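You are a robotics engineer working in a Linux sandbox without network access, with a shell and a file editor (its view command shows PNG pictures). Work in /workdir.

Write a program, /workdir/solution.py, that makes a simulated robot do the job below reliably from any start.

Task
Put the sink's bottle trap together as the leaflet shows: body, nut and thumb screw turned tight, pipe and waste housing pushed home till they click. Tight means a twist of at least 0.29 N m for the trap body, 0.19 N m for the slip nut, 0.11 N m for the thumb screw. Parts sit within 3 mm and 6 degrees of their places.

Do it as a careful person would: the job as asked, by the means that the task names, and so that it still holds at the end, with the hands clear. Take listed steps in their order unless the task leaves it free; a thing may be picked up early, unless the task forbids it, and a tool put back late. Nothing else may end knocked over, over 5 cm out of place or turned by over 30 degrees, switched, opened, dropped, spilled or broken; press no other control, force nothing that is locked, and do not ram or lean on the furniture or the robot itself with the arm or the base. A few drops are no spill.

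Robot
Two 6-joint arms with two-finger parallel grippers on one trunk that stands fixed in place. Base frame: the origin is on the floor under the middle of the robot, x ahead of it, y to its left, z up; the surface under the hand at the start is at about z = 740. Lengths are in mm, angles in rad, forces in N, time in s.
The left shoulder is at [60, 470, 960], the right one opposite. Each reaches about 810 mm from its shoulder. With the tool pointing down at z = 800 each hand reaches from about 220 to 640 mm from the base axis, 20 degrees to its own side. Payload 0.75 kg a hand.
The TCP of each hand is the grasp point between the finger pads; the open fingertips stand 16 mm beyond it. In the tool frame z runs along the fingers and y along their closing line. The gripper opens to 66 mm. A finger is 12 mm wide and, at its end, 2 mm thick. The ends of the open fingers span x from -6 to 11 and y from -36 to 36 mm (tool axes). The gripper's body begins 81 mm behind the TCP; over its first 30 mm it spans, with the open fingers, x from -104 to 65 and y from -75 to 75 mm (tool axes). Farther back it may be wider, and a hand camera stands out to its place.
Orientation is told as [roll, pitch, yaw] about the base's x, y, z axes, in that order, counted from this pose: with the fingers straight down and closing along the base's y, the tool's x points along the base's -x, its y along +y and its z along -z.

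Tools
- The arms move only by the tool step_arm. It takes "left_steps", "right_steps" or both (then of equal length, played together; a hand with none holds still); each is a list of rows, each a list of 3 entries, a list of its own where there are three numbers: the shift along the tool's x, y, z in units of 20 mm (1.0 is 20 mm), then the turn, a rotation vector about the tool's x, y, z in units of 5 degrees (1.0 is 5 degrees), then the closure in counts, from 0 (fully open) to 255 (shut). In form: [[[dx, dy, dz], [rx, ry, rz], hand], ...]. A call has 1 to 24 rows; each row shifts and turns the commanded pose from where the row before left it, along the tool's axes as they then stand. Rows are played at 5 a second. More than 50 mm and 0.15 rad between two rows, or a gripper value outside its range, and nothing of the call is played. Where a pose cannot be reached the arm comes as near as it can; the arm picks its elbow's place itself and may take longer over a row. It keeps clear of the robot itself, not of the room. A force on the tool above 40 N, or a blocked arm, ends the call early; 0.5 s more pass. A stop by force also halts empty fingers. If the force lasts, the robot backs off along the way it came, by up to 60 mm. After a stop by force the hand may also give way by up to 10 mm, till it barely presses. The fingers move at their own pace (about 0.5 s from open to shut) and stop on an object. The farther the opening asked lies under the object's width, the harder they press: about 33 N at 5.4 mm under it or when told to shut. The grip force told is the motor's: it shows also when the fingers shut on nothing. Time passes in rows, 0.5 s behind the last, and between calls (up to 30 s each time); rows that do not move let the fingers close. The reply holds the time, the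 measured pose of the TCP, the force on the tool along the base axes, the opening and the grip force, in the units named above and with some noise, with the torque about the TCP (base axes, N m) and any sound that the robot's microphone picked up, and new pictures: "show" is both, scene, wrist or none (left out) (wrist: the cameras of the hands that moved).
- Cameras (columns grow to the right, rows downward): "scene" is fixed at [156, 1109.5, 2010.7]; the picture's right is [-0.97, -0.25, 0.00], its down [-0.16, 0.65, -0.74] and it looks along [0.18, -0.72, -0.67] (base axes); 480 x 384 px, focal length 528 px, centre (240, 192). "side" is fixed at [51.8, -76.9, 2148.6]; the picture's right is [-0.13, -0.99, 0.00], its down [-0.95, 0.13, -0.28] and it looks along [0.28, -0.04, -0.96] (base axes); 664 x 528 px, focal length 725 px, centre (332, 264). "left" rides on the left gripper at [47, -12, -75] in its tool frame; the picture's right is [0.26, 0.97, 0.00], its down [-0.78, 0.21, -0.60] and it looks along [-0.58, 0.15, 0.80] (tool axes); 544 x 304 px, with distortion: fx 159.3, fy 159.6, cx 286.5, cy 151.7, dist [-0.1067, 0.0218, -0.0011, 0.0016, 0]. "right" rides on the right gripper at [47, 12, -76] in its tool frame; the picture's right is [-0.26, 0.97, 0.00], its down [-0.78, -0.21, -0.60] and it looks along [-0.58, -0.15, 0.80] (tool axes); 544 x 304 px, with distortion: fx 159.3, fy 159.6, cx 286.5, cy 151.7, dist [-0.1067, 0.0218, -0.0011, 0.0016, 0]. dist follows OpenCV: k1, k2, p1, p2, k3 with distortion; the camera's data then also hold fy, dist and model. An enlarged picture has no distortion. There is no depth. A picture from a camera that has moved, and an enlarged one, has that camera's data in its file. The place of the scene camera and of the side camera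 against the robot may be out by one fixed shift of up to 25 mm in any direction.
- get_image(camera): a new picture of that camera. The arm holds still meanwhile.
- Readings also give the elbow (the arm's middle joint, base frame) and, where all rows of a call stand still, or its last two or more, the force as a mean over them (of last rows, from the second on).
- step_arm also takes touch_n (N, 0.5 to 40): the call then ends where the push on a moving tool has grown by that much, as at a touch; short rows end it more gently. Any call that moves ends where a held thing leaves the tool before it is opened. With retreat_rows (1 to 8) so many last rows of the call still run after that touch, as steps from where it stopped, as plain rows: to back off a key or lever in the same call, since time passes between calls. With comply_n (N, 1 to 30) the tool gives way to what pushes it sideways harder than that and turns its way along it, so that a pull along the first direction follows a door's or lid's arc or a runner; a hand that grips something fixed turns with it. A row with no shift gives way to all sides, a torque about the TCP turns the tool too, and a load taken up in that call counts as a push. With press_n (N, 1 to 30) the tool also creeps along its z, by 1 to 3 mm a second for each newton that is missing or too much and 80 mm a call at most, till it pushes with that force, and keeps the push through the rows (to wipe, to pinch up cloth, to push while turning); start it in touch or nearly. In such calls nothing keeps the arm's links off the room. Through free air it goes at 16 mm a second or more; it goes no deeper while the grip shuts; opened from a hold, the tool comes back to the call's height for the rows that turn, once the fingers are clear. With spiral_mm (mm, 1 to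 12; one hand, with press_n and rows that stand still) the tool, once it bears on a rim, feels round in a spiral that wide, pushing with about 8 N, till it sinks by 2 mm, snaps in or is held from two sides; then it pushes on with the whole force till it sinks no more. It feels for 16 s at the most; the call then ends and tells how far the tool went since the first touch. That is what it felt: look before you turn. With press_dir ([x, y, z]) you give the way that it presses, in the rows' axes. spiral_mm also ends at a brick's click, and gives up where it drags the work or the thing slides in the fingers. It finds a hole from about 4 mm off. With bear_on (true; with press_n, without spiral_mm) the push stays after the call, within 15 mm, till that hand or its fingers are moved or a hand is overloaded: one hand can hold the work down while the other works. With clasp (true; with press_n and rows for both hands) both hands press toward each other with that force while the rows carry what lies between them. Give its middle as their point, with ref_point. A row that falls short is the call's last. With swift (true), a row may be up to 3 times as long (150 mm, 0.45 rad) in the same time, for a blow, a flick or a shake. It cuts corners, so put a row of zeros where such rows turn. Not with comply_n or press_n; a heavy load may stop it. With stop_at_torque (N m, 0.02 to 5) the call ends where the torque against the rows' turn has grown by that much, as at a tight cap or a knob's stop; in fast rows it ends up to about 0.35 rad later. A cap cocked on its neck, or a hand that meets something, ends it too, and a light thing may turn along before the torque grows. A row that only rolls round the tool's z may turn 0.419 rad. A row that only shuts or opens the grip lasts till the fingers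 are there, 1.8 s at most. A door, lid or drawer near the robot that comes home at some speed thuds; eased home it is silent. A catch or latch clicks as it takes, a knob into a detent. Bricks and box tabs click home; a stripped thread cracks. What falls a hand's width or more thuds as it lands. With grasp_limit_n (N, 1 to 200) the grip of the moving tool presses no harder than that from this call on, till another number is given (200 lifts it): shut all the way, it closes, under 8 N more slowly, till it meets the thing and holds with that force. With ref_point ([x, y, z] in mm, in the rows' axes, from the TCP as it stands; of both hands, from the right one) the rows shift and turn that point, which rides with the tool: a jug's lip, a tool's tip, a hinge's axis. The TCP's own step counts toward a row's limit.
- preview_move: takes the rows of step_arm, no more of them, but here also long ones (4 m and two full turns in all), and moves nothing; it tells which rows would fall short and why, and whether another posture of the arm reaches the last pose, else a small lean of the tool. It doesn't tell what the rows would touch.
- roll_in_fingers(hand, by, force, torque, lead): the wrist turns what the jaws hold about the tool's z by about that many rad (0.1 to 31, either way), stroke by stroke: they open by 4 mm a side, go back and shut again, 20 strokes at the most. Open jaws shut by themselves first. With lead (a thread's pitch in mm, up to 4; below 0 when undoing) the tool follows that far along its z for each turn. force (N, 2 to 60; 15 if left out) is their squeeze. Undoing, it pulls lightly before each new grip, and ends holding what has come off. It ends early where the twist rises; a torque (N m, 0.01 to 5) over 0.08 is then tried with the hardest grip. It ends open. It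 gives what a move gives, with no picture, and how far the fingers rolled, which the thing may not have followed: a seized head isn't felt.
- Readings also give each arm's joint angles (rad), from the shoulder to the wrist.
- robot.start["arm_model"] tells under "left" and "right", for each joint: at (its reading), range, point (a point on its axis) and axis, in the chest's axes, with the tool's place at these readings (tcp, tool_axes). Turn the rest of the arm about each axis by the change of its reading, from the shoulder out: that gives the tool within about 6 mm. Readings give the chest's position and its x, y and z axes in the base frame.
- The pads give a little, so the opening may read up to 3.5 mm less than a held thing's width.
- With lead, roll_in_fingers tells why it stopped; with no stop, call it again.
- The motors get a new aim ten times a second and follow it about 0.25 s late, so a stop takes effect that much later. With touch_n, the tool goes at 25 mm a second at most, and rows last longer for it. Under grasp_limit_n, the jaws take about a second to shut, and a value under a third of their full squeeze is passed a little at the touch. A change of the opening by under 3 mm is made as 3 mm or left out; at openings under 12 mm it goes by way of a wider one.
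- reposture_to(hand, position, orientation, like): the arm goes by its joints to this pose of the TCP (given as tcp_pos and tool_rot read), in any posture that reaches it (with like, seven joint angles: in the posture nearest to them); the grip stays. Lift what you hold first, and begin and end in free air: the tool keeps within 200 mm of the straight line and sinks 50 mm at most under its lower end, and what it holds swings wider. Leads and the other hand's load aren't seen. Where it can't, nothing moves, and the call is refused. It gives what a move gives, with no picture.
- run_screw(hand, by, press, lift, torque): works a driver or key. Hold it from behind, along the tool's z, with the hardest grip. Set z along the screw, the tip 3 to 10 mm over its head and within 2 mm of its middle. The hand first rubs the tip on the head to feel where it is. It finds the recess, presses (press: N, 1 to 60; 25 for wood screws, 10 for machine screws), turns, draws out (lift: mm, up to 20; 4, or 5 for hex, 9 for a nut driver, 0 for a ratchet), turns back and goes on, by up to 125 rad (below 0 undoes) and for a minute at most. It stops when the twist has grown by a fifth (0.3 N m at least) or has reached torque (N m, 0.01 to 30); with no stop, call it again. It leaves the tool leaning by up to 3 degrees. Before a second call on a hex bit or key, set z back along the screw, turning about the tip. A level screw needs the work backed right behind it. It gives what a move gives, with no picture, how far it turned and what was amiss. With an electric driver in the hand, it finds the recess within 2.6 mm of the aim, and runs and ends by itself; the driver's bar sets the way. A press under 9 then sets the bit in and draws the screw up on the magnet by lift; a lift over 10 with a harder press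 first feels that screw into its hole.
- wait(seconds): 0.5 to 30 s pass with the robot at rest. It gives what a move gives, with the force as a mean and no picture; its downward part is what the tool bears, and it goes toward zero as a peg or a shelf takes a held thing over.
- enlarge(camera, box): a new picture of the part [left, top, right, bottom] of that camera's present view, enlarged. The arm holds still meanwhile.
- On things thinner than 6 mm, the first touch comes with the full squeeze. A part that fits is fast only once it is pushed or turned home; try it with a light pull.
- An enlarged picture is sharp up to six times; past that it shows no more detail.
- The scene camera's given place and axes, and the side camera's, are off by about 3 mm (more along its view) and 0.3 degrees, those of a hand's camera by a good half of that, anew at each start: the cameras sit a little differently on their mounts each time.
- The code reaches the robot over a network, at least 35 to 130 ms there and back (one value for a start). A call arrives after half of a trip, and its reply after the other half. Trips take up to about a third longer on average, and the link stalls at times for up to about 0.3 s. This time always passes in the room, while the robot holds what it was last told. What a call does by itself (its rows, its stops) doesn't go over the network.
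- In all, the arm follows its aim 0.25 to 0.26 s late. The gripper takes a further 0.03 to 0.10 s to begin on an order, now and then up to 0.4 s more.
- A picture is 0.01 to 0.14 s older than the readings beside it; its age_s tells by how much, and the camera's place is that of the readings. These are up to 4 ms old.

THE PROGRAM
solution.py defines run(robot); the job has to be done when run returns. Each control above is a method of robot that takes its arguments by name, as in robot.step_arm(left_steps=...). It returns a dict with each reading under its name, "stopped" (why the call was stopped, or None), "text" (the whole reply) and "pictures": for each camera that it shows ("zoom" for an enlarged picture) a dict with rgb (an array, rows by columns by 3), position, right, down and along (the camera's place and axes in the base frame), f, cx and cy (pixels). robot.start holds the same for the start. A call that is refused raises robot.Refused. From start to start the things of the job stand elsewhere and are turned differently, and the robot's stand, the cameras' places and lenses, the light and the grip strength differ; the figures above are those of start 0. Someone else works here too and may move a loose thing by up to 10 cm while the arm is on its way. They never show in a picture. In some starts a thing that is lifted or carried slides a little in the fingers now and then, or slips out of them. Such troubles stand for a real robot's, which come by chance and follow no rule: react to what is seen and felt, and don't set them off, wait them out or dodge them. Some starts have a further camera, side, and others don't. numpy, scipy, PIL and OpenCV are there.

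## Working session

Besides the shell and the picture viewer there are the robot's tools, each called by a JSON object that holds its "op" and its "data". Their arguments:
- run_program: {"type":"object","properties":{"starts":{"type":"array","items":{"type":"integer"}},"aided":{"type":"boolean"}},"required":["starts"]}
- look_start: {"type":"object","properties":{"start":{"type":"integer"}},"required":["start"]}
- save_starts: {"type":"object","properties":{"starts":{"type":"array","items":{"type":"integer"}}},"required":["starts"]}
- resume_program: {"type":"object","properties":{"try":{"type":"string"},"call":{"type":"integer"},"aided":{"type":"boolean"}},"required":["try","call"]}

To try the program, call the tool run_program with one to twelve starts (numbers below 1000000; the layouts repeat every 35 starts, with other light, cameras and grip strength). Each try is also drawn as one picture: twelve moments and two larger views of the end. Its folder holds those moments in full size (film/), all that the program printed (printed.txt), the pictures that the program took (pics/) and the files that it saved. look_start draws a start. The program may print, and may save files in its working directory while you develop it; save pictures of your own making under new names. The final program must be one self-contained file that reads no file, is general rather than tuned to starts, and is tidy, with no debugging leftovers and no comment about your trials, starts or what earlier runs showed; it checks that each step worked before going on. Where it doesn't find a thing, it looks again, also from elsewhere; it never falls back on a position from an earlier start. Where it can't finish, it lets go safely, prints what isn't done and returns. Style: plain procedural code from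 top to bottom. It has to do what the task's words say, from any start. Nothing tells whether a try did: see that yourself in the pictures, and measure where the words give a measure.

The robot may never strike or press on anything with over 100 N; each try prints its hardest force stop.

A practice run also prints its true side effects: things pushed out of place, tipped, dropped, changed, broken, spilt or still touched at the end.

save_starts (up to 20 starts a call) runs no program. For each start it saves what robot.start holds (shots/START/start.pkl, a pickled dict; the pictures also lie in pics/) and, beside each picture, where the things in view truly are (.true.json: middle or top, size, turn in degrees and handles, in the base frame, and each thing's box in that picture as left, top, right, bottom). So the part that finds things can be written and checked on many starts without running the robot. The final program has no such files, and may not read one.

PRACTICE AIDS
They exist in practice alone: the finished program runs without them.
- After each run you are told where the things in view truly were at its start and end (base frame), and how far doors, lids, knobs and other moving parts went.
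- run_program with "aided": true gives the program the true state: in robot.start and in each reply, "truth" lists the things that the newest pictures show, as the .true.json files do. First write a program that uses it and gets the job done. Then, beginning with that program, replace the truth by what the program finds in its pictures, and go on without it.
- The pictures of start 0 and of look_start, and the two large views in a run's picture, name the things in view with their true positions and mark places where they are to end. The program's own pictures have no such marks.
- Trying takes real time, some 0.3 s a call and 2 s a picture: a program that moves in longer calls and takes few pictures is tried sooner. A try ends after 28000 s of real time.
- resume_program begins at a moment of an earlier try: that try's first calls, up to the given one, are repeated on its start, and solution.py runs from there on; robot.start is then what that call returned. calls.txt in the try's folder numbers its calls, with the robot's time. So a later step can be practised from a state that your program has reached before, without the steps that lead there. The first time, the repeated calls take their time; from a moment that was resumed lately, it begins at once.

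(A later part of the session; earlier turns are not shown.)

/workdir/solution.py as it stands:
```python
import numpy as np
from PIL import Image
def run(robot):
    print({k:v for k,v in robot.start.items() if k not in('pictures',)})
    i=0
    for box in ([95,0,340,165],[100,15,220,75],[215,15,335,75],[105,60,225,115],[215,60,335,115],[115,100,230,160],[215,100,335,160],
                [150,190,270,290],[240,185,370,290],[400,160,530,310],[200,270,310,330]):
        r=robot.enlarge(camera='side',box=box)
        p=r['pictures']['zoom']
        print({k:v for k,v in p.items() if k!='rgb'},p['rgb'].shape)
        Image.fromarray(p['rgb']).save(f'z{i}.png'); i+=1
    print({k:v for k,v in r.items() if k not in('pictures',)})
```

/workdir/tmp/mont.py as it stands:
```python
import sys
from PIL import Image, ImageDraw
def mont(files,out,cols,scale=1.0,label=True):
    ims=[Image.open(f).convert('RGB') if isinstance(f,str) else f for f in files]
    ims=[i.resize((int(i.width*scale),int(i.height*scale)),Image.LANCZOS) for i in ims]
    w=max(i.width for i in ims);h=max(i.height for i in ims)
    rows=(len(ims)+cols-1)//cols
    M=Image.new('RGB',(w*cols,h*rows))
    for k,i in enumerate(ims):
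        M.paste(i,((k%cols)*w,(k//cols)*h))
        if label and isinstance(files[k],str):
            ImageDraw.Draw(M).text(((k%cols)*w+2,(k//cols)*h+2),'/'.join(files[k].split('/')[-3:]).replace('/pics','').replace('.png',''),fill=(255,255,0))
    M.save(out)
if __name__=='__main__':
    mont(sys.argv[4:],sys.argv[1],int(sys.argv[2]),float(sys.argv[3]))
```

View /workdir/tmp/m1.png

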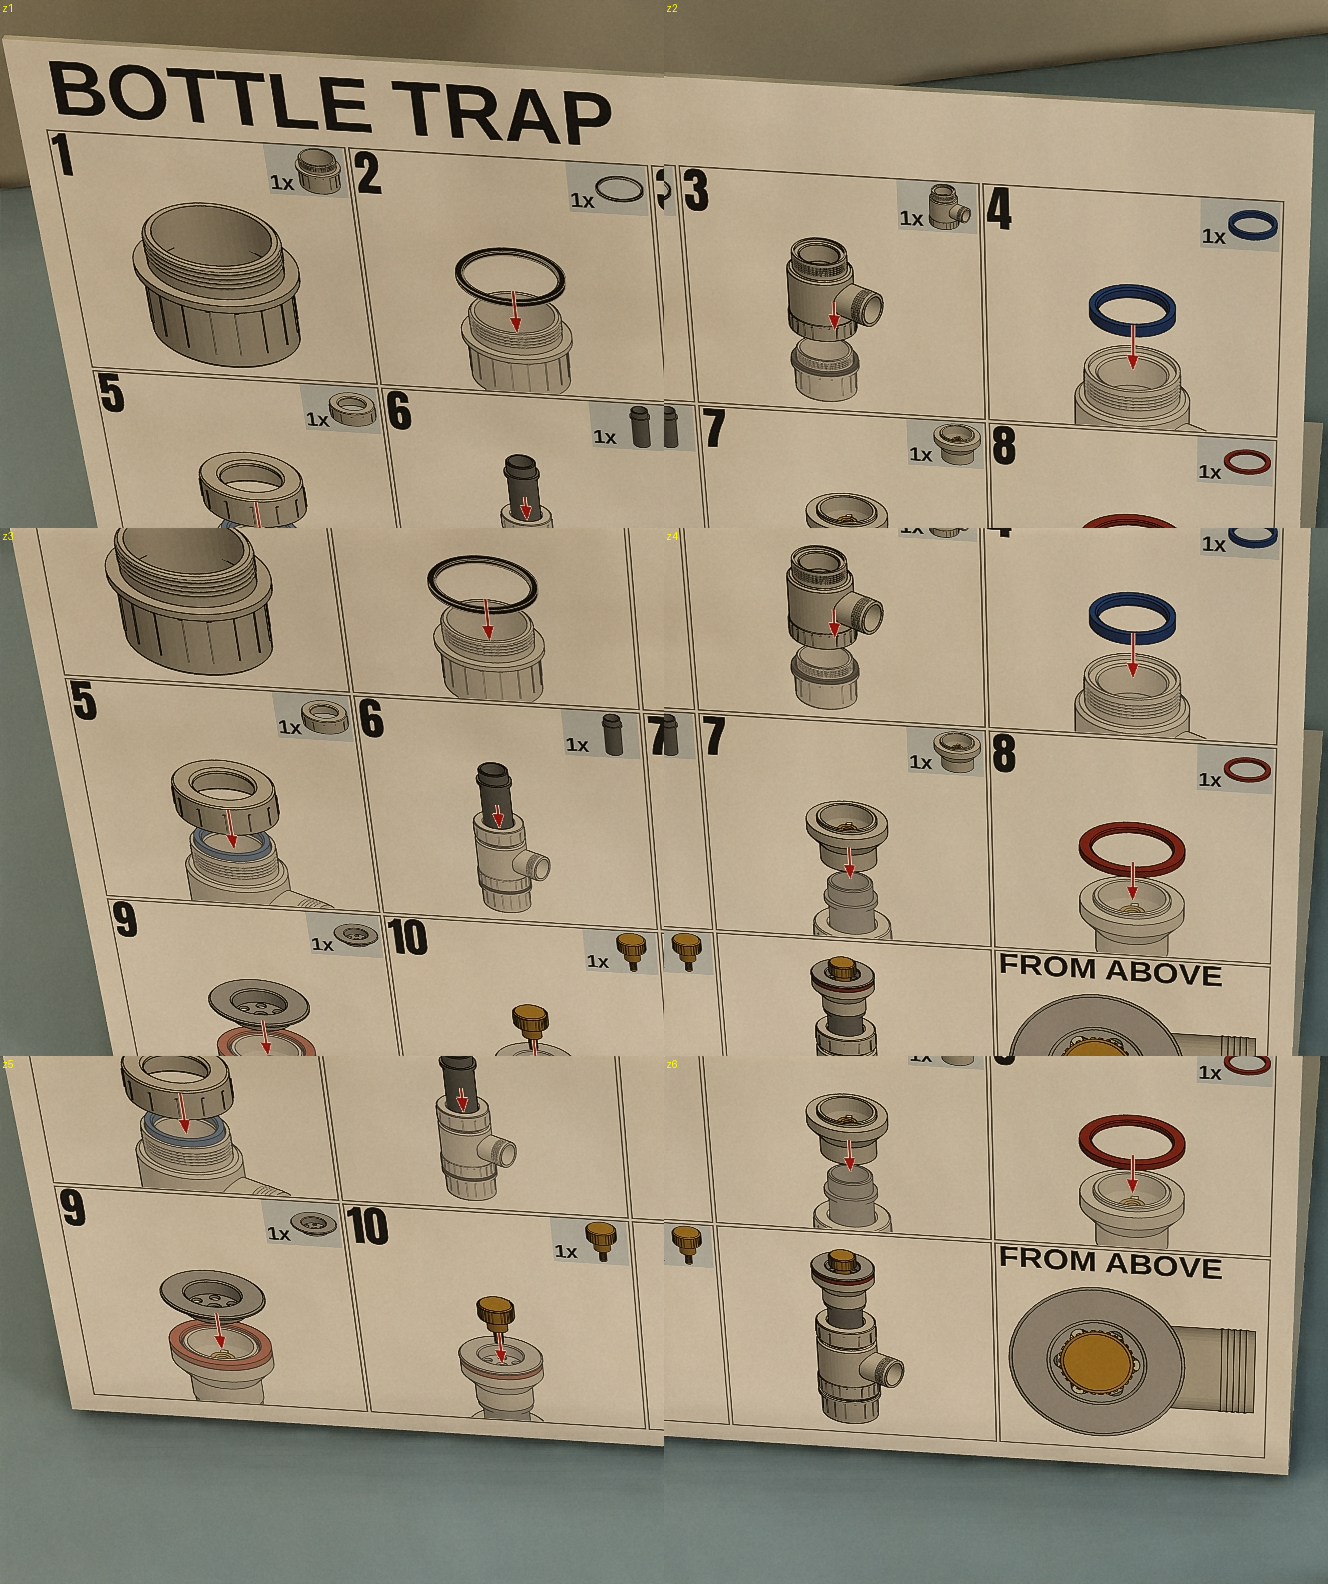

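View /workdir/tmp/m2.png

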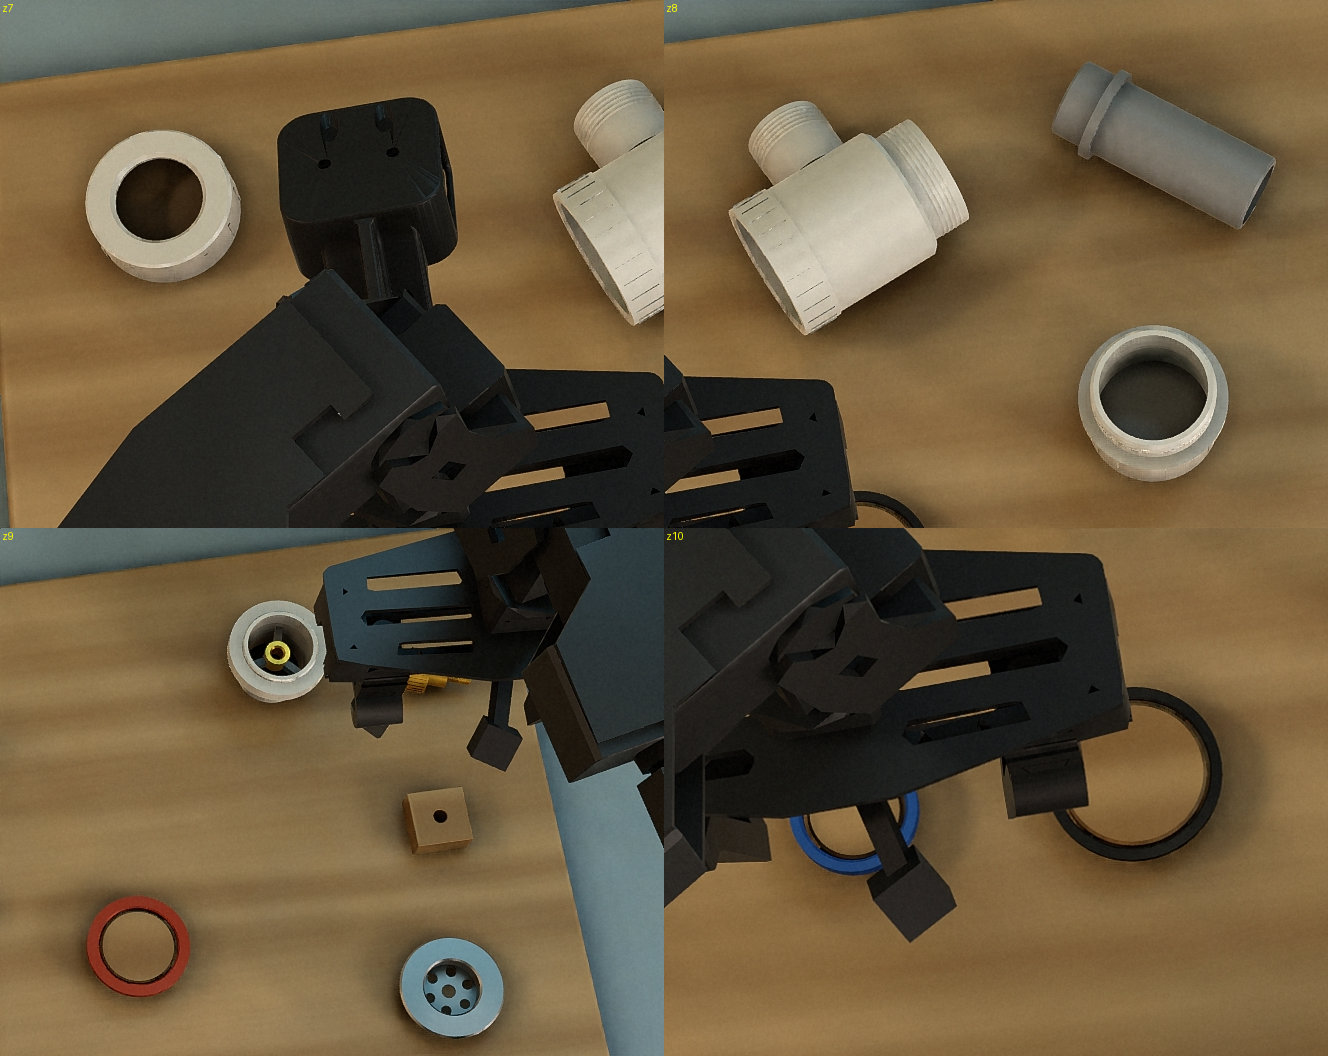

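```bash
cd /workdir; python3 tmp/mont.py tmp/m1.png 4 0.7 $(for i in $(seq 0 19); do echo shots/$i/pics/000_side.png; done); python3 tmp/mont.py tmp/m2.png 4 0.95 $(for i in $(seq 0 19); do echo shots/$i/pics/000_scene.png; done)
cat > tmp/tr.py <<'EOF'
import json,glob,pickle
import numpy as np
names=['trap board','trap bowl','bowl seal','pipe washer','waste gasket','waste strainer','trap body','slip nut','inlet pipe','waste housing','thumb screw']
A={}
for i in range(20):
    T={}
    for f in glob.glob(f'shots/{i}/pics/*.true.json'):
        for t in json.load(open(f))['things']: T[t['name']]=t
    A[i]=T
for n in names:
    print(n, set(tuple(A[i][n]['size']) for i in A if n in A[i]))
    print('  '+' | '.join(f"{i}:{int(t['centre'][0])},{int(t['centre'][1])},{int(t['centre'][2])} y{t['yaw']:.0f} t{t['tilt']}" for i in A for t in [A[i].get(n)] if t))
print(set(n for i in A for n in A[i]))
for i in range(20):
    s=pickle.load(open(f'shots/{i}/start.pkl','rb'))
    print(i,s['left_tcp_pos'],s['right_tcp_pos'],s['chest position'],[ (k,np.round(p['position']).tolist(),p['f']) for k,p in s['pictures'].items() if k in('scene','side')], s['pictures']['left']['f'])
EOF
python3 tmp/tr.py
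```

```text
trap board {(760.0, 340.0, 28.0)}
  0:456,-146,754 y-90 t0 | 1:405,-17,754 y-90 t0 | 2:461,-62,754 y-90 t0 | 3:450,-71,754 y-89 t0 | 4:442,-101,754 y-91 t0 | 5:452,-62,754 y-89 t0 | 6:399,-31,754 y-92 t0 | 7:452,-16,754 y-91 t0 | 8:444,34,754 y-90 t0 | 9:445,14,754 y-91 t0 | 10:498,80,754 y-90 t0 | 11:443,-99,754 y-89 t0 | 12:499,-160,754 y-89 t0 | 13:443,-85,754 y-90 t0 | 14:451,28,754 y-89 t0 | 15:503,-10,754 y-88 t0 | 16:467,17,754 y-89 t0 | 17:389,-118,754 y-91 t0 | 18:507,-135,754 y-90 t0 | 19:447,50,754 y-91 t0
trap bowl {(58.0, 58.0, 43.0)}
  0:441,-137,773 y-108 t0 | 1:395,-11,773 y-101 t0 | 2:432,-35,773 y178 t0 | 3:387,-116,773 y67 t0 | 4:388,-85,773 y127 t0 | 5:432,-97,773 y31 t0 | 6:345,-65,773 y137 t0 | 7:405,-5,773 y68 t0 | 8:434,-14,773 y-167 t0 | 9:404,60,773 y-103 t0 | 10:440,90,773 y165 t0 | 11:406,-98,773 y-54 t0 | 12:436,-169,773 y-139 t0 | 13:407,-100,773 y28 t0 | 14:436,74,773 y145 t0 | 15:507,5,773 y63 t0 | 16:449,37,773 y116 t0 | 17:390,-91,773 y112 t0 | 18:505,-96,773 y-54 t0 | 19:497,88,773 y-102 t0
bowl seal {(57.0, 57.0, 3.0)}
  0:396,-16,763 y-90 t0 | 1:346,114,763 y-90 t0 | 2:401,68,763 y-90 t0 | 3:388,59,763 y-89 t0 | 4:383,30,763 y-91 t0 | 5:390,67,763 y-89 t0 | 6:343,101,763 y-92 t0 | 7:395,115,763 y-91 t0 | 8:385,164,763 y-90 t0 | 9:387,145,763 y-91 t0 | 10:438,210,763 y-90 t0 | 11:381,30,763 y-89 t0 | 12:436,-31,763 y-89 t0 | 13:382,45,763 y-90 t0 | 14:389,157,763 y-89 t0 | 15:438,118,763 y-88 t0 | 16:404,146,763 y-89 t0 | 17:331,13,763 y-91 t0 | 18:448,-4,763 y-90 t0 | 19:390,181,763 y-91 t0
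pipe washer {(41.0, 41.0, 6.0)}
  0:396,74,765 y-90 t0 | 1:346,204,765 y-90 t0 | 2:402,158,765 y-90 t0 | 3:387,149,765 y-89 t0 | 4:384,120,765 y-91 t0 | 5:388,157,765 y-89 t0 | 6:346,191,765 y-92 t0 | 7:396,205,765 y-91 t0 | 8:385,254,765 y-90 t0 | 9:388,235,765 y-91 t0 | 10:438,300,765 y-90 t0 | 11:379,120,765 y-89 t0 | 12:433,59,765 y-89 t0 | 13:382,135,765 y-90 t0 | 14:387,247,765 y-89 t0 | 15:435,208,765 y-88 t0 | 16:403,236,765 y-89 t0 | 17:332,103,765 y-91 t0 | 18:449,86,765 y-90 t0 | 19:392,271,765 y-91 t0
waste gasket {(57.0, 57.0, 4.0)}
  0:397,-276,764 y-90 t0 | 1:345,-146,764 y-90 t0 | 2:400,-192,764 y-90 t0 | 3:391,-201,764 y-89 t0 | 4:381,-230,764 y-91 t0 | 5:394,-193,764 y-89 t0 | 6:335,-159,764 y-92 t0 | 7:390,-145,764 y-91 t0 | 8:384,-96,764 y-90 t0 | 9:383,-115,764 y-91 t0 | 10:438,-50,764 y-90 t0 | 11:386,-230,764 y-89 t0 | 12:442,-291,764 y-89 t0 | 13:383,-215,764 y-90 t0 | 14:393,-103,764 y-89 t0 | 15:448,-142,764 y-88 t0 | 16:410,-114,764 y-89 t0 | 17:328,-247,764 y-91 t0 | 18:447,-264,764 y-90 t0 | 19:384,-79,764 y-91 t0
waste strainer {(58.0, 58.0, 12.0)}
  0:350,-445,758 y-138 t0 | 1:298,-262,758 y-43 t0 | 2:406,-438,758 y-145 t0 | 3:430,-298,758 y47 t0 | 4:391,-487,755 y168 t39 | 5:498,-315,758 y6 t0 | 6:292,-256,758 y79 t0 | 7:388,-425,746 y-2 t0 | 8:518,-277,758 y25 t0 | 9:305,-215,758 y-53 t0 | 10:347,-169,758 y175 t0 | 11:512,-476,758 y137 t0 | 12:407,-398,758 y-33 t0 | 13:564,-320,758 y-15 t0 | 14:530,-307,758 y-57 t0 | 15:585,-324,758 y-8 t0 | 16:540,-288,758 y-101 t0 | 17:297,-376,758 y38 t0 | 18:378,-382,758 y-154 t0 | 19:351,-209,758 y-81 t0
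trap body {(80.0, 57.0, 78.0)}
  0:540,-26,777 y26 t91 | 1:476,81,777 y-164 t91 | 2:520,-118,777 y-107 t91 | 3:570,139,777 y88 t91 | 4:522,-4,777 y-162 t91 | 5:544,114,777 y-104 t91 | 6:538,194,777 y78 t91 | 7:568,114,777 y-161 t91 | 8:558,146,777 y110 t91 | 9:571,198,777 y-66 t91 | 10:625,280,777 y-136 t91 | 11:542,94,777 y70 t91 | 12:637,-23,777 y57 t91 | 13:585,-4,777 y-50 t91 | 14:541,152,777 y120 t91 | 15:633,128,777 y169 t91 | 16:541,12,777 y110 t91 | 17:480,104,777 y69 t91 | 18:632,-5,777 y46 t91 | 19:567,189,777 y-8 t91
slip nut {(55.0, 55.0, 19.0)}
  0:563,165,761 y123 t0 | 1:525,258,761 y-66 t0 | 2:588,216,761 y115 t0 | 3:393,226,761 y133 t0 | 4:421,197,761 y7 t0 | 5:428,293,761 y155 t0 | 6:424,336,761 y-145 t0 | 7:550,334,761 y143 t0 | 8:392,343,761 y-164 t0 | 9:453,276,761 y-175 t0 | 10:512,313,761 y95 t0 | 11:451,233,761 y110 t0 | 12:482,206,761 y128 t0 | 13:447,261,761 y117 t0 | 14:516,298,761 y-53 t0 | 15:452,306,761 y79 t0 | 16:468,326,761 y43 t0 | 17:446,242,761 y-94 t0 | 18:448,177,761 y-51 t0 | 19:307,287,761 y-80 t0
inlet pipe {(38.0, 38.0, 85.0)}
  0:547,-156,770 y149 t87 | 1:490,-58,770 y-14 t87 | 2:609,-261,769 y-84 t86 | 3:560,-54,770 y28 t87 | 4:527,-155,770 y135 t87 | 5:607,-169,768 y100 t90 | 6:457,-31,770 y-123 t87 | 7:572,-74,770 y126 t87 | 8:581,-93,770 y97 t87 | 9:579,-92,770 y13 t87 | 10:659,133,768 y92 t90 | 11:595,-273,769 y-81 t86 | 12:601,-192,770 y154 t87 | 13:601,-225,770 y-2 t87 | 14:528,-18,770 y106 t87 | 15:644,-23,770 y51 t87 | 16:628,118,768 y-96 t84 | 17:474,-206,770 y-156 t87 | 18:582,-128,770 y-105 t87 | 19:591,-15,770 y-11 t87
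waste housing {(57.0, 57.0, 39.0)}
  0:552,-381,771 y104 t0 | 1:522,-251,771 y-111 t0 | 2:352,-348,771 y-160 t0 | 3:336,-372,771 y-4 t0 | 4:545,-349,771 y-13 t0 | 5:345,-380,771 y-132 t0 | 6:441,-375,771 y-98 t0 | 7:537,-267,771 y-96 t0 | 8:334,-281,771 y172 t0 | 9:463,-226,771 y-19 t0 | 10:601,-185,771 y6 t0 | 11:570,-351,771 y81 t0 | 12:556,-420,771 y-162 t0 | 13:291,-317,771 y153 t0 | 14:501,-193,771 y48 t0 | 15:357,-272,771 y97 t0 | 16:629,-208,771 y-54 t0 | 17:445,-397,771 y91 t0 | 18:473,-356,771 y-161 t0 | 19:557,-241,771 y-94 t0
thumb screw {(24.0, 24.0, 37.0)}
  0:532,-473,764 y-20 t90 | 1:475,-366,764 y-90 t90 | 2:491,-402,764 y10 t90 | 3:574,-357,764 y-168 t90 | 4:460,-445,764 y166 t90 | 5:318,-284,764 y37 t90 | 6:346,-346,764 y177 t90 | 7:515,-341,764 y-128 t90 | 8:331,-204,764 y-61 t90 | 9:503,-311,764 y114 t90 | 10:410,-194,764 y-145 t90 | 11:393,-399,764 y99 t90 | 12:536,-506,764 y-162 t90 | 13:543,-393,764 y44 t90 | 14:329,-250,764 y21 t90 | 15:655,-243,764 y128 t90 | 16:453,-354,764 y99 t90 | 17:352,-474,764 y177 t90 | 18:509,-516,764 y-151 t90 | 19:489,-262,764 y159 t90
{'waste housing', 'waste strainer', 'trap body', 'thumb screw', 'trap board', 'bowl seal', 'inlet pipe', 'pipe washer', 'slip nut', 'trap leaflet', 'waste gasket', 'trap bowl'}
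0 [349.5, 43.6, 971.2] [408.1, -387.8, 1085.6] [-0.1, -0.0, 960.0] [('scene', [156.0, 1110.0, 2011.0], 527.5), ('side', [52.0, -77.0, 2149.0], 725.3)] 159.3
1 [317.2, 157.7, 1059.1] [307.0, -175.3, 1092.4] [-0.0, -0.1, 960.0] [('scene', [122.0, 795.0, 1378.0], 527.5), ('side', [64.0, -236.0, 1786.0], 485.7)] 159.3
2 [285.9, 43.9, 1039.6] [335.4, -249.8, 1091.0] [0.1, -0.2, 960.2] [('scene', [911.0, 296.0, 1561.0], 371.8), ('side', [212.0, 50.0, 1772.0], 538.4)] 159.3
3 [342.8, 83.1, 993.1] [350.4, -228.6, 1051.6] [0.2, 0.1, 960.0] [('scene', [888.0, 728.0, 1804.0], 527.5), ('side', [161.0, 965.0, 1608.0], 725.3)] 159.3
4 [346.2, 68.3, 971.5] [397.2, -334.9, 1030.7] [-0.0, -0.2, 959.9] [('scene', [803.0, 447.0, 1467.0], 375.5), ('side', [-84.0, -156.0, 2079.0], 725.3)] 159.3
5 [345.3, 74.8, 1034.6] [384.6, -275.6, 1052.2] [-0.1, 0.1, 960.0] [('scene', [816.0, -984.0, 1605.0], 527.5), ('side', [88.0, -116.0, 2103.0], 725.3)] 159.3
6 [338.5, 100.3, 972.0] [441.8, -293.6, 1024.1] [-0.0, -0.0, 959.9] [('scene', [-496.0, 598.0, 2152.0], 527.5), ('side', [142.0, -64.0, 1767.0], 519.1)] 159.3
7 [335.5, 109.1, 972.6] [267.7, -108.4, 1082.3] [0.0, -0.2, 959.9] [('scene', [660.0, 740.0, 1406.0], 380.2), ('side', [-96.0, 15.0, 2118.0], 725.3)] 159.3
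8 [315.9, 160.3, 1049.4] [382.5, -165.4, 972.8] [0.0, -0.1, 960.1] [('scene', [255.0, 759.0, 1462.0], 453.1), ('side', [112.0, -90.0, 1765.0], 609.3)] 159.3
9 [349.7, 228.3, 1002.1] [335.8, -107.9, 972.3] [0.0, 0.2, 959.9] [('scene', [350.0, -544.0, 1636.0], 458.4), ('side', [710.0, -68.0, 1768.0], 620.7)] 159.3
10 [311.8, 167.3, 1042.2] [344.4, -72.7, 1003.8] [0.0, 0.1, 960.0] [('scene', [415.0, 900.0, 1473.0], 465.2), ('side', [756.0, 216.0, 1810.0], 476.8)] 159.3
11 [287.5, 32.1, 1053.3] [387.0, -352.7, 1030.2] [-0.1, -0.1, 960.0] [('scene', [897.0, 396.0, 1464.0], 413.7), ('side', [232.0, 68.0, 1764.0], 521.8)] 159.3
12 [351.5, 10.8, 970.3] [430.8, -401.9, 1081.9] [0.0, -0.1, 960.0] [('scene', [915.0, 324.0, 1613.0], 364.0), ('side', [263.0, -98.0, 1862.0], 636.8)] 159.3
13 [340.5, 93.7, 972.4] [304.0, -181.2, 1091.9] [-0.1, 0.1, 960.1] [('scene', [208.0, -749.0, 1439.0], 498.3), ('side', [642.0, 11.0, 1787.0], 564.2)] 159.3
14 [324.0, 140.8, 1032.5] [332.2, -118.6, 995.6] [-0.2, -0.1, 960.0] [('scene', [174.0, 703.0, 1525.0], 498.8), ('side', [-55.0, -99.0, 2112.0], 725.3)] 159.3
15 [266.1, 115.2, 1064.7] [327.0, -131.9, 1033.0] [-0.1, -0.2, 960.0] [('scene', [358.0, -679.0, 1511.0], 449.5), ('side', [346.0, -12.0, 1820.0], 628.3)] 159.3
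16 [366.2, 201.5, 1038.7] [333.0, -117.6, 1049.4] [0.0, -0.1, 960.0] [('scene', [-939.0, 1287.0, 2090.0], 527.5), ('side', [633.0, -176.0, 1813.0], 552.8)] 159.3
17 [345.9, 71.0, 971.9] [343.1, -282.1, 1038.5] [0.0, -0.1, 960.0] [('scene', [735.0, -1067.0, 1636.0], 527.5), ('side', [-196.0, 1432.0, 2330.0], 725.3)] 159.3
18 [280.4, 71.8, 1057.5] [409.7, -302.1, 1039.7] [-0.1, -0.0, 960.0] [('scene', [907.0, -437.0, 1649.0], 415.6), ('side', [174.0, -80.0, 2139.0], 725.3)] 159.3
19 [348.1, 232.1, 1069.5] [344.3, -72.0, 971.1] [0.1, 0.1, 960.1] [('scene', [274.0, 763.0, 1477.0], 418.6), ('side', [42.0, -68.0, 1775.0], 536.0)] 159.3
```

View /workdir/tmp/m1.png

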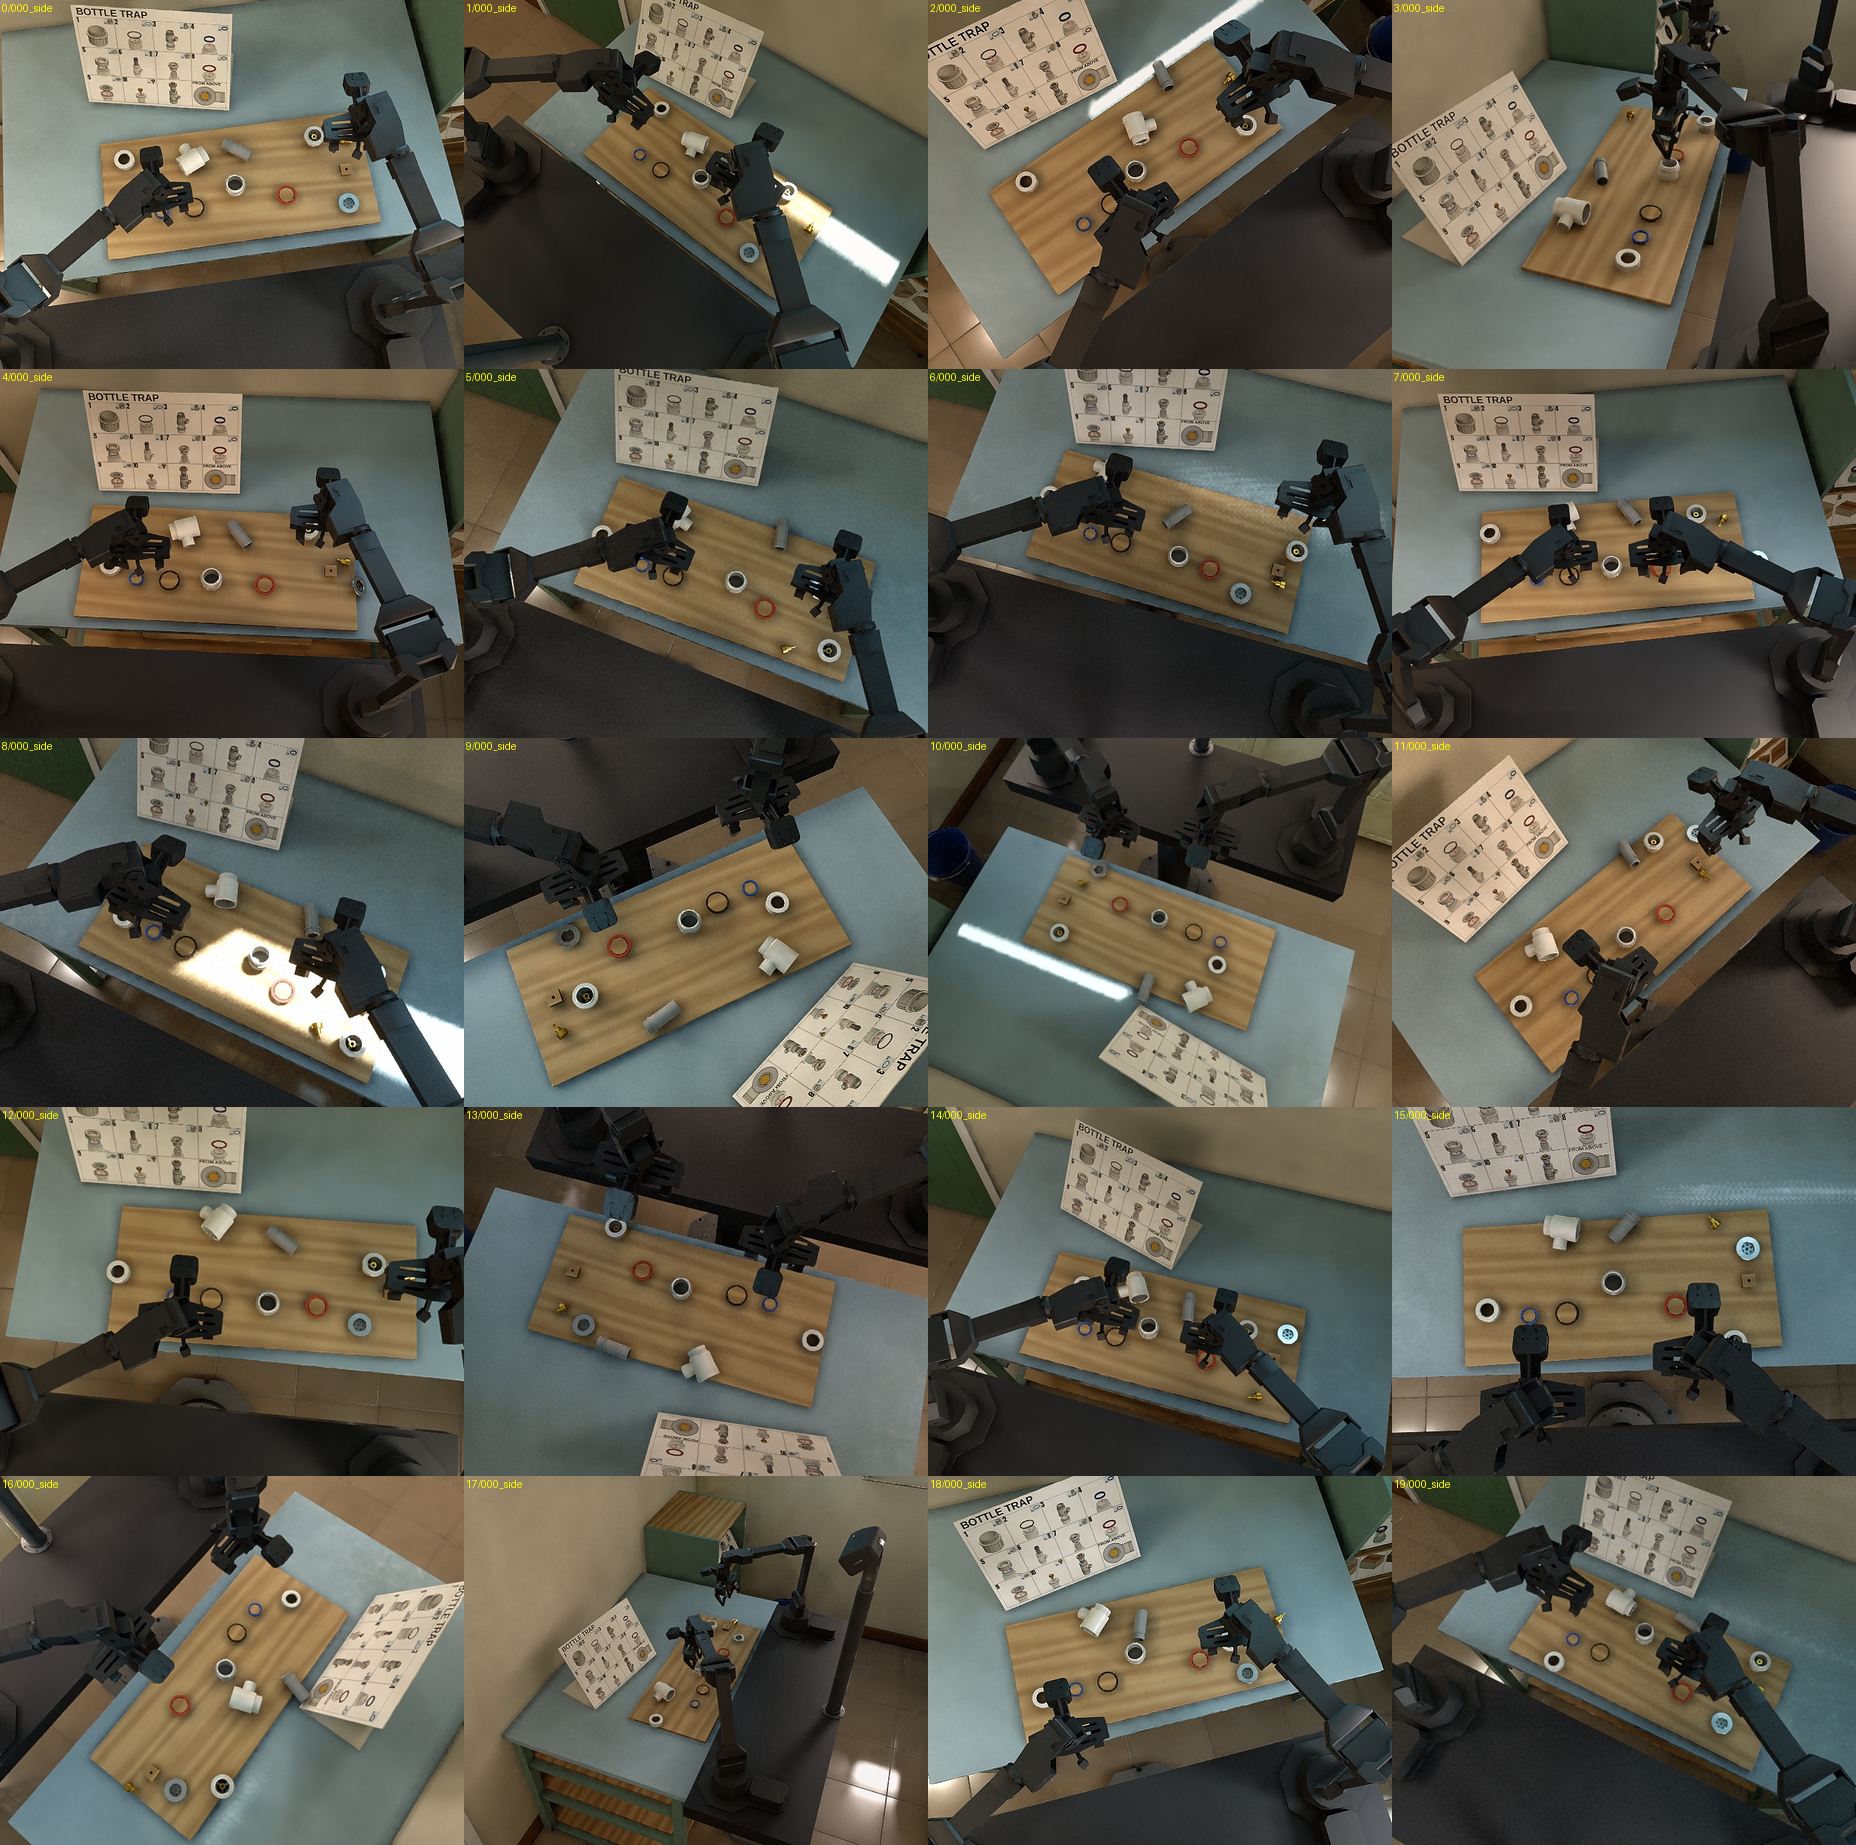

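View /workdir/tmp/m2.png

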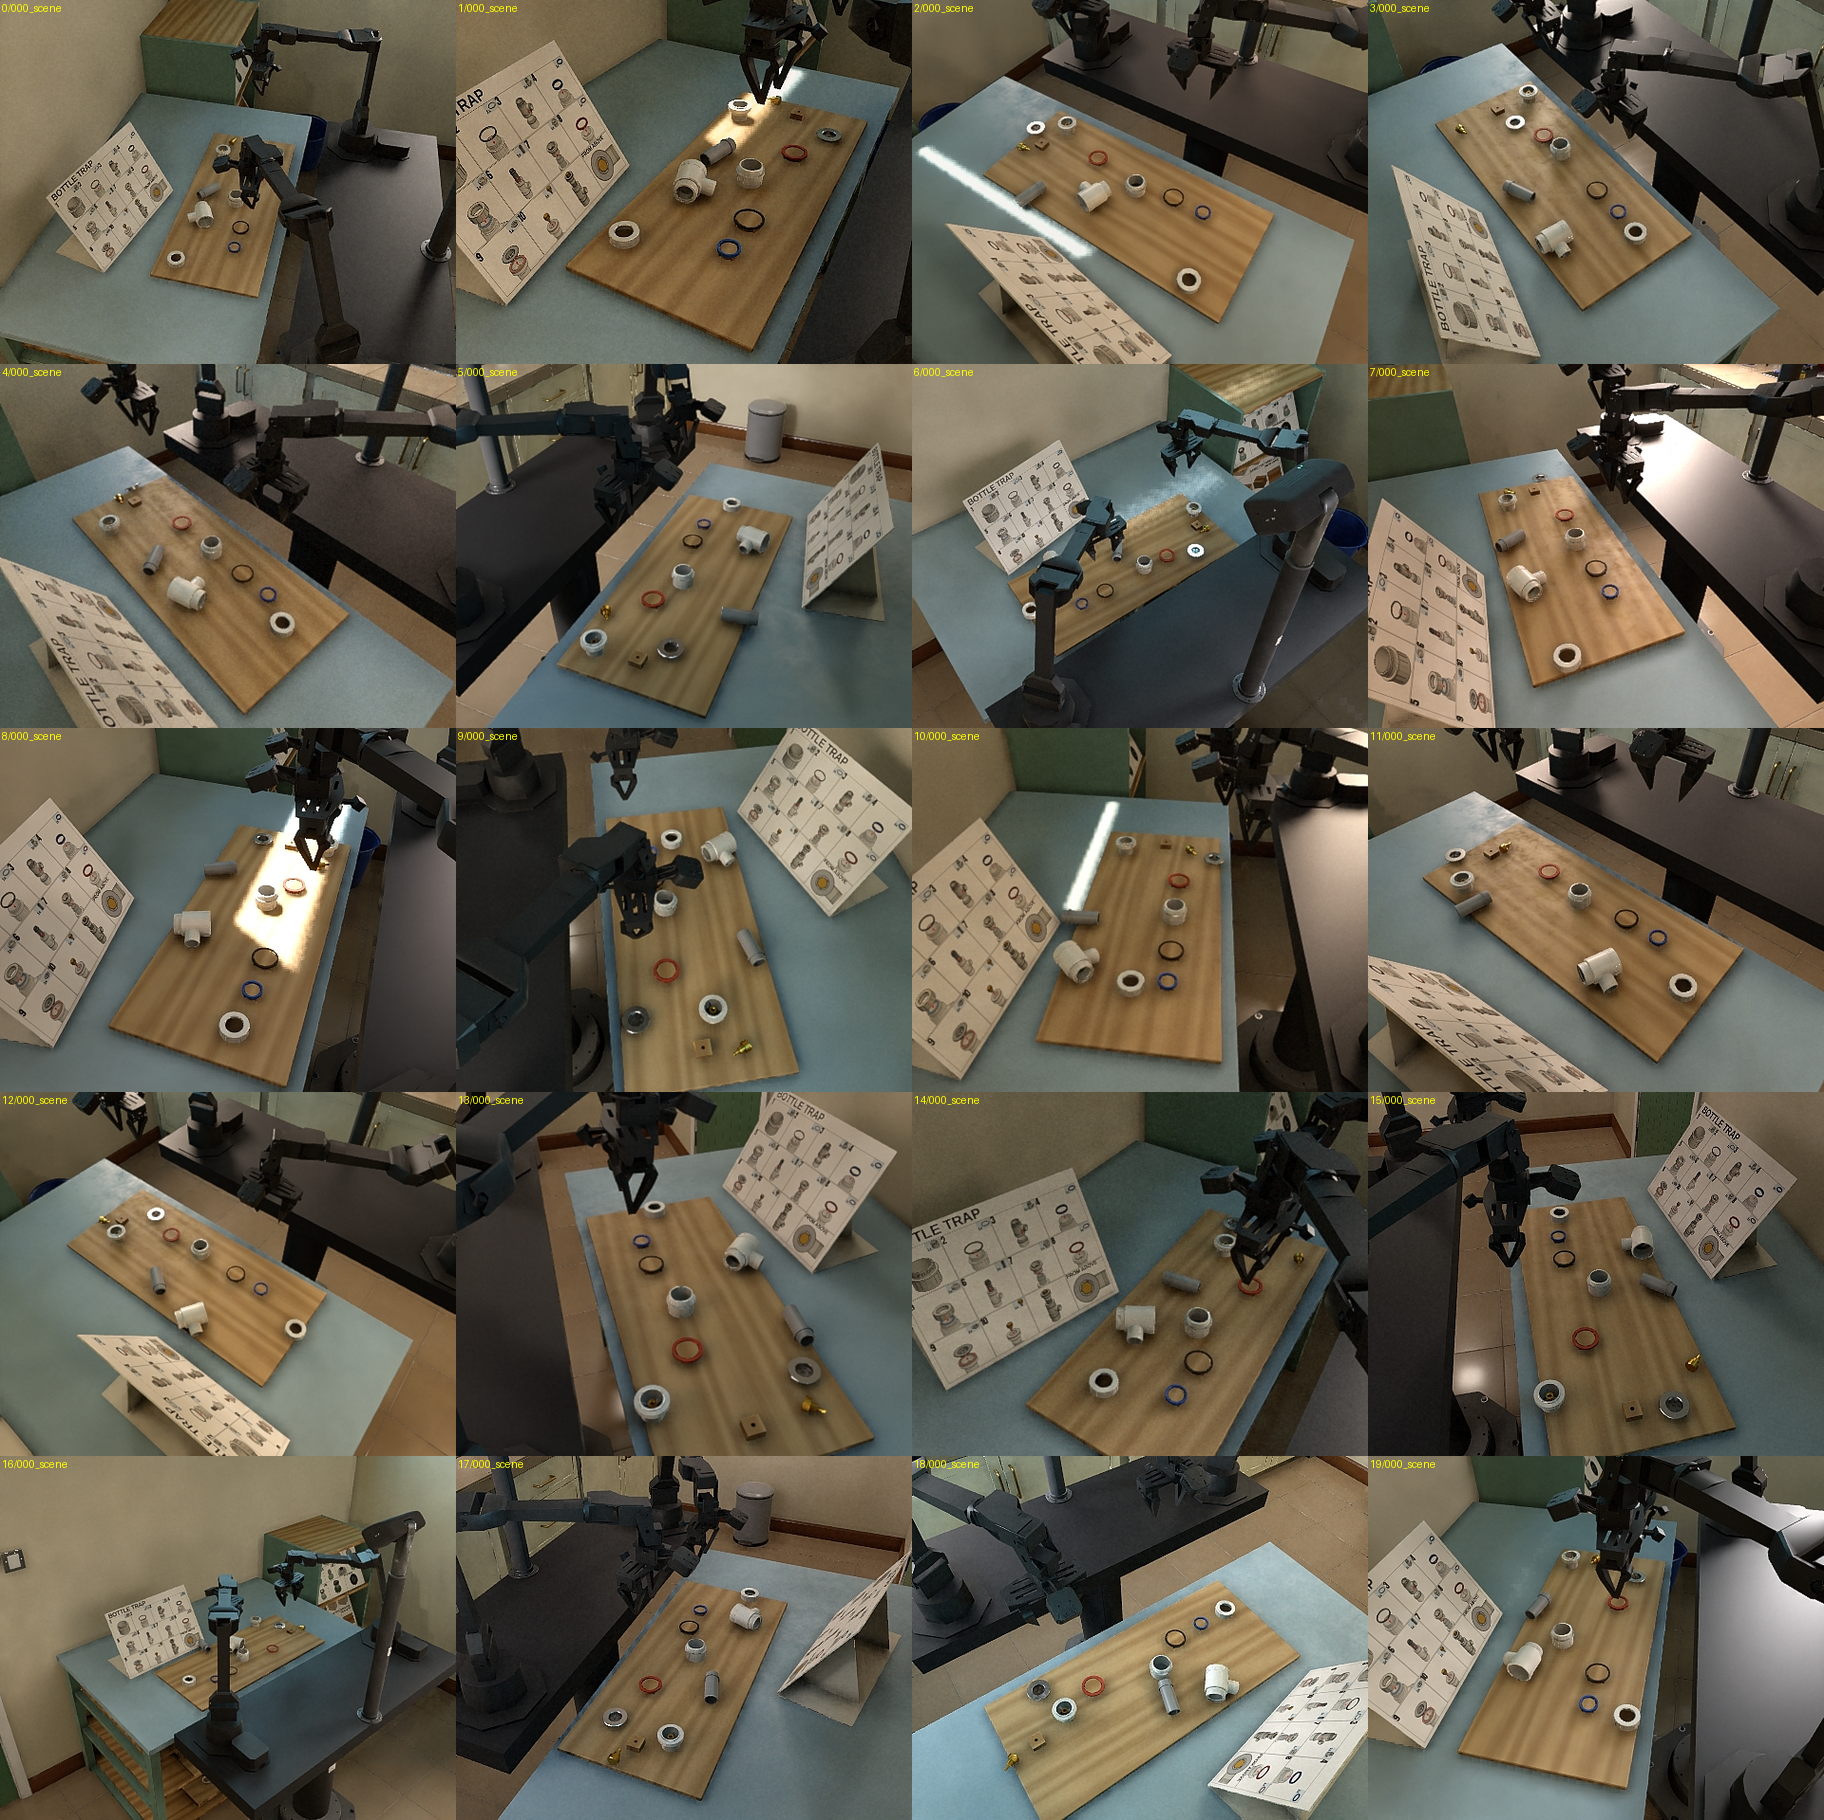

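```bash
cd /workdir; mkdir -p dev; cat > dev/base0.py <<'EOF'
import pickle, time
import numpy as np
from scipy.spatial.transform import Rotation as Rot
R0=np.diag([-1.,1,-1])
LOG=[]
def pose(r,h):
    return np.array(r[h+'_tcp_pos'],float), Rot.from_euler('xyz',r[h+'_tool_rot']).as_matrix()@R0
def rv(R): return Rot.from_matrix(R).as_rotvec()
def rm(v): return Rot.from_rotvec(v).as_matrix()
def down(yaw,tilt=0,spin=0): return rm([0,0,yaw])@rm([0,-tilt,0])@R0@rm([0,0,spin])
class S: pass
def init(robot):
    S.robot=robot; S.r=robot.start
    S.cmd={h:pose(S.r,h) for h in('left','right')}; S.g={'left':0,'right':0}
def log(tag,r):
    LOG.append((tag,r,{h:(S.cmd[h][0].copy(),S.cmd[h][1].copy()) for h in S.cmd},{k:v for k,v in S.r.items() if k!='pictures'}))
def save(): pickle.dump(LOG,open('log.pkl','wb'))
def rep(h,tag=''):
    p,R=pose(S.r,h); pc,Rc=S.cmd[h]
    print(tag,h,'t',S.r['time'],'p',p,'err',np.round(p-pc,1),'rot',np.round(np.degrees(rv(R@Rc.T)),1),'F',S.r[h+'_force'],'M',S.r[h+'_moment'],'w',S.r[h+'_gripper_width'],S.r[h+'_grip_force'],S.r['stopped'] or '')
def move(h,p=None,R=None,g=None,step=30,hold=0,tag='',**kw):
    p0,Rs=S.cmd[h]
    p=p0 if p is None else np.array(p,float); R=Rs if R is None else R
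    if g is not None: S.g[h]=g
    w=rv(Rs.T@R); n=max(1,int(np.ceil(max(np.linalg.norm(p-p0)/step,np.linalg.norm(w)/0.14))))
    rows=[]
    for i in range(n):
        Ri=Rs@rm(w*i/n)
        rows.append([(Ri.T@(p-p0)/n/20).tolist(),(np.degrees(w)/n/5).tolist(),S.g[h]])
    rows+=[[[0,0,0],[0,0,0],S.g[h]]]*hold
    for k in range(0,len(rows),24):
        S.r=S.robot.step_arm(**{h+'_steps':rows[k:k+24]},**kw)
    S.cmd[h]=(p,R); log('move '+h+tag,S.r); rep(h,tag)
    return S.r
def pic(cam,box=None,tag=''):
    r=S.robot.get_image(camera=cam) if box is None else S.robot.enlarge(camera=cam,box=[int(b) for b in box])
    log('pic '+cam+' '+tag,r); return r
def zoom_at(cam,P,half):
    c=S.robot.start['pictures'][cam]; d=np.array(P)-c['position']; z=d@c['along']
    u=c['cx']+c['f']*(d@c['right'])/z; v=c['cy']+c['f']*(d@c['down'])/z; s=c['f']*half/z
    H,W=c['rgb'].shape[:2]
    return pic(cam,[max(0,u-s*1.25),max(0,v-s),min(W,u+s*1.25),min(H,v+s)])
EOF
cat dev/base0.py > solution.py; cat >> solution.py <<'EOF'
def run(robot):
    init(robot)
    try:
        h='left'
        move(h,hold=2); print(S.r['text'])
        move(h,[400,150,900],down(-0.8))
        move(h,hold=3)
        for ax in range(3):
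            for sg in (1,-1):
                for k in range(6):
                    d=np.zeros(3); d[ax]=sg*1.5
                    move(h,S.cmd[h][0]+d,tag=f'ax{ax}')
        r=pic('left'); print(r['text'],{k:v for k,v in r['pictures']['left'].items() if k!='rgb'},r.keys())
        for box in ([0,0,544,304],[136,20,436,190],[236,70,336,170],[250,100,300,130],[0,0,150,100]):
            r=pic('left',box); print(r['text'],{k:v for k,v in r['pictures']['zoom'].items() if k!='rgb'},r['pictures']['zoom']['rgb'].shape)
        move(h,[420,-30,1000],down(-1.2,np.pi/2,np.pi/2)); zoom_at('side',[400,40,1000],130); 
        zoom_at('side',[420,-15,1000],60)
        move(h,[420,-30,1000],down(-1.2,np.pi/2,0)); zoom_at('side',[400,40,1000],130); zoom_at('side',[420,-15,1000],60)
        move(h,g=255,hold=3); zoom_at('side',[420,-15,1000],60); pic('left')
    finally: save()
EOF
```

```text
(no output)
```

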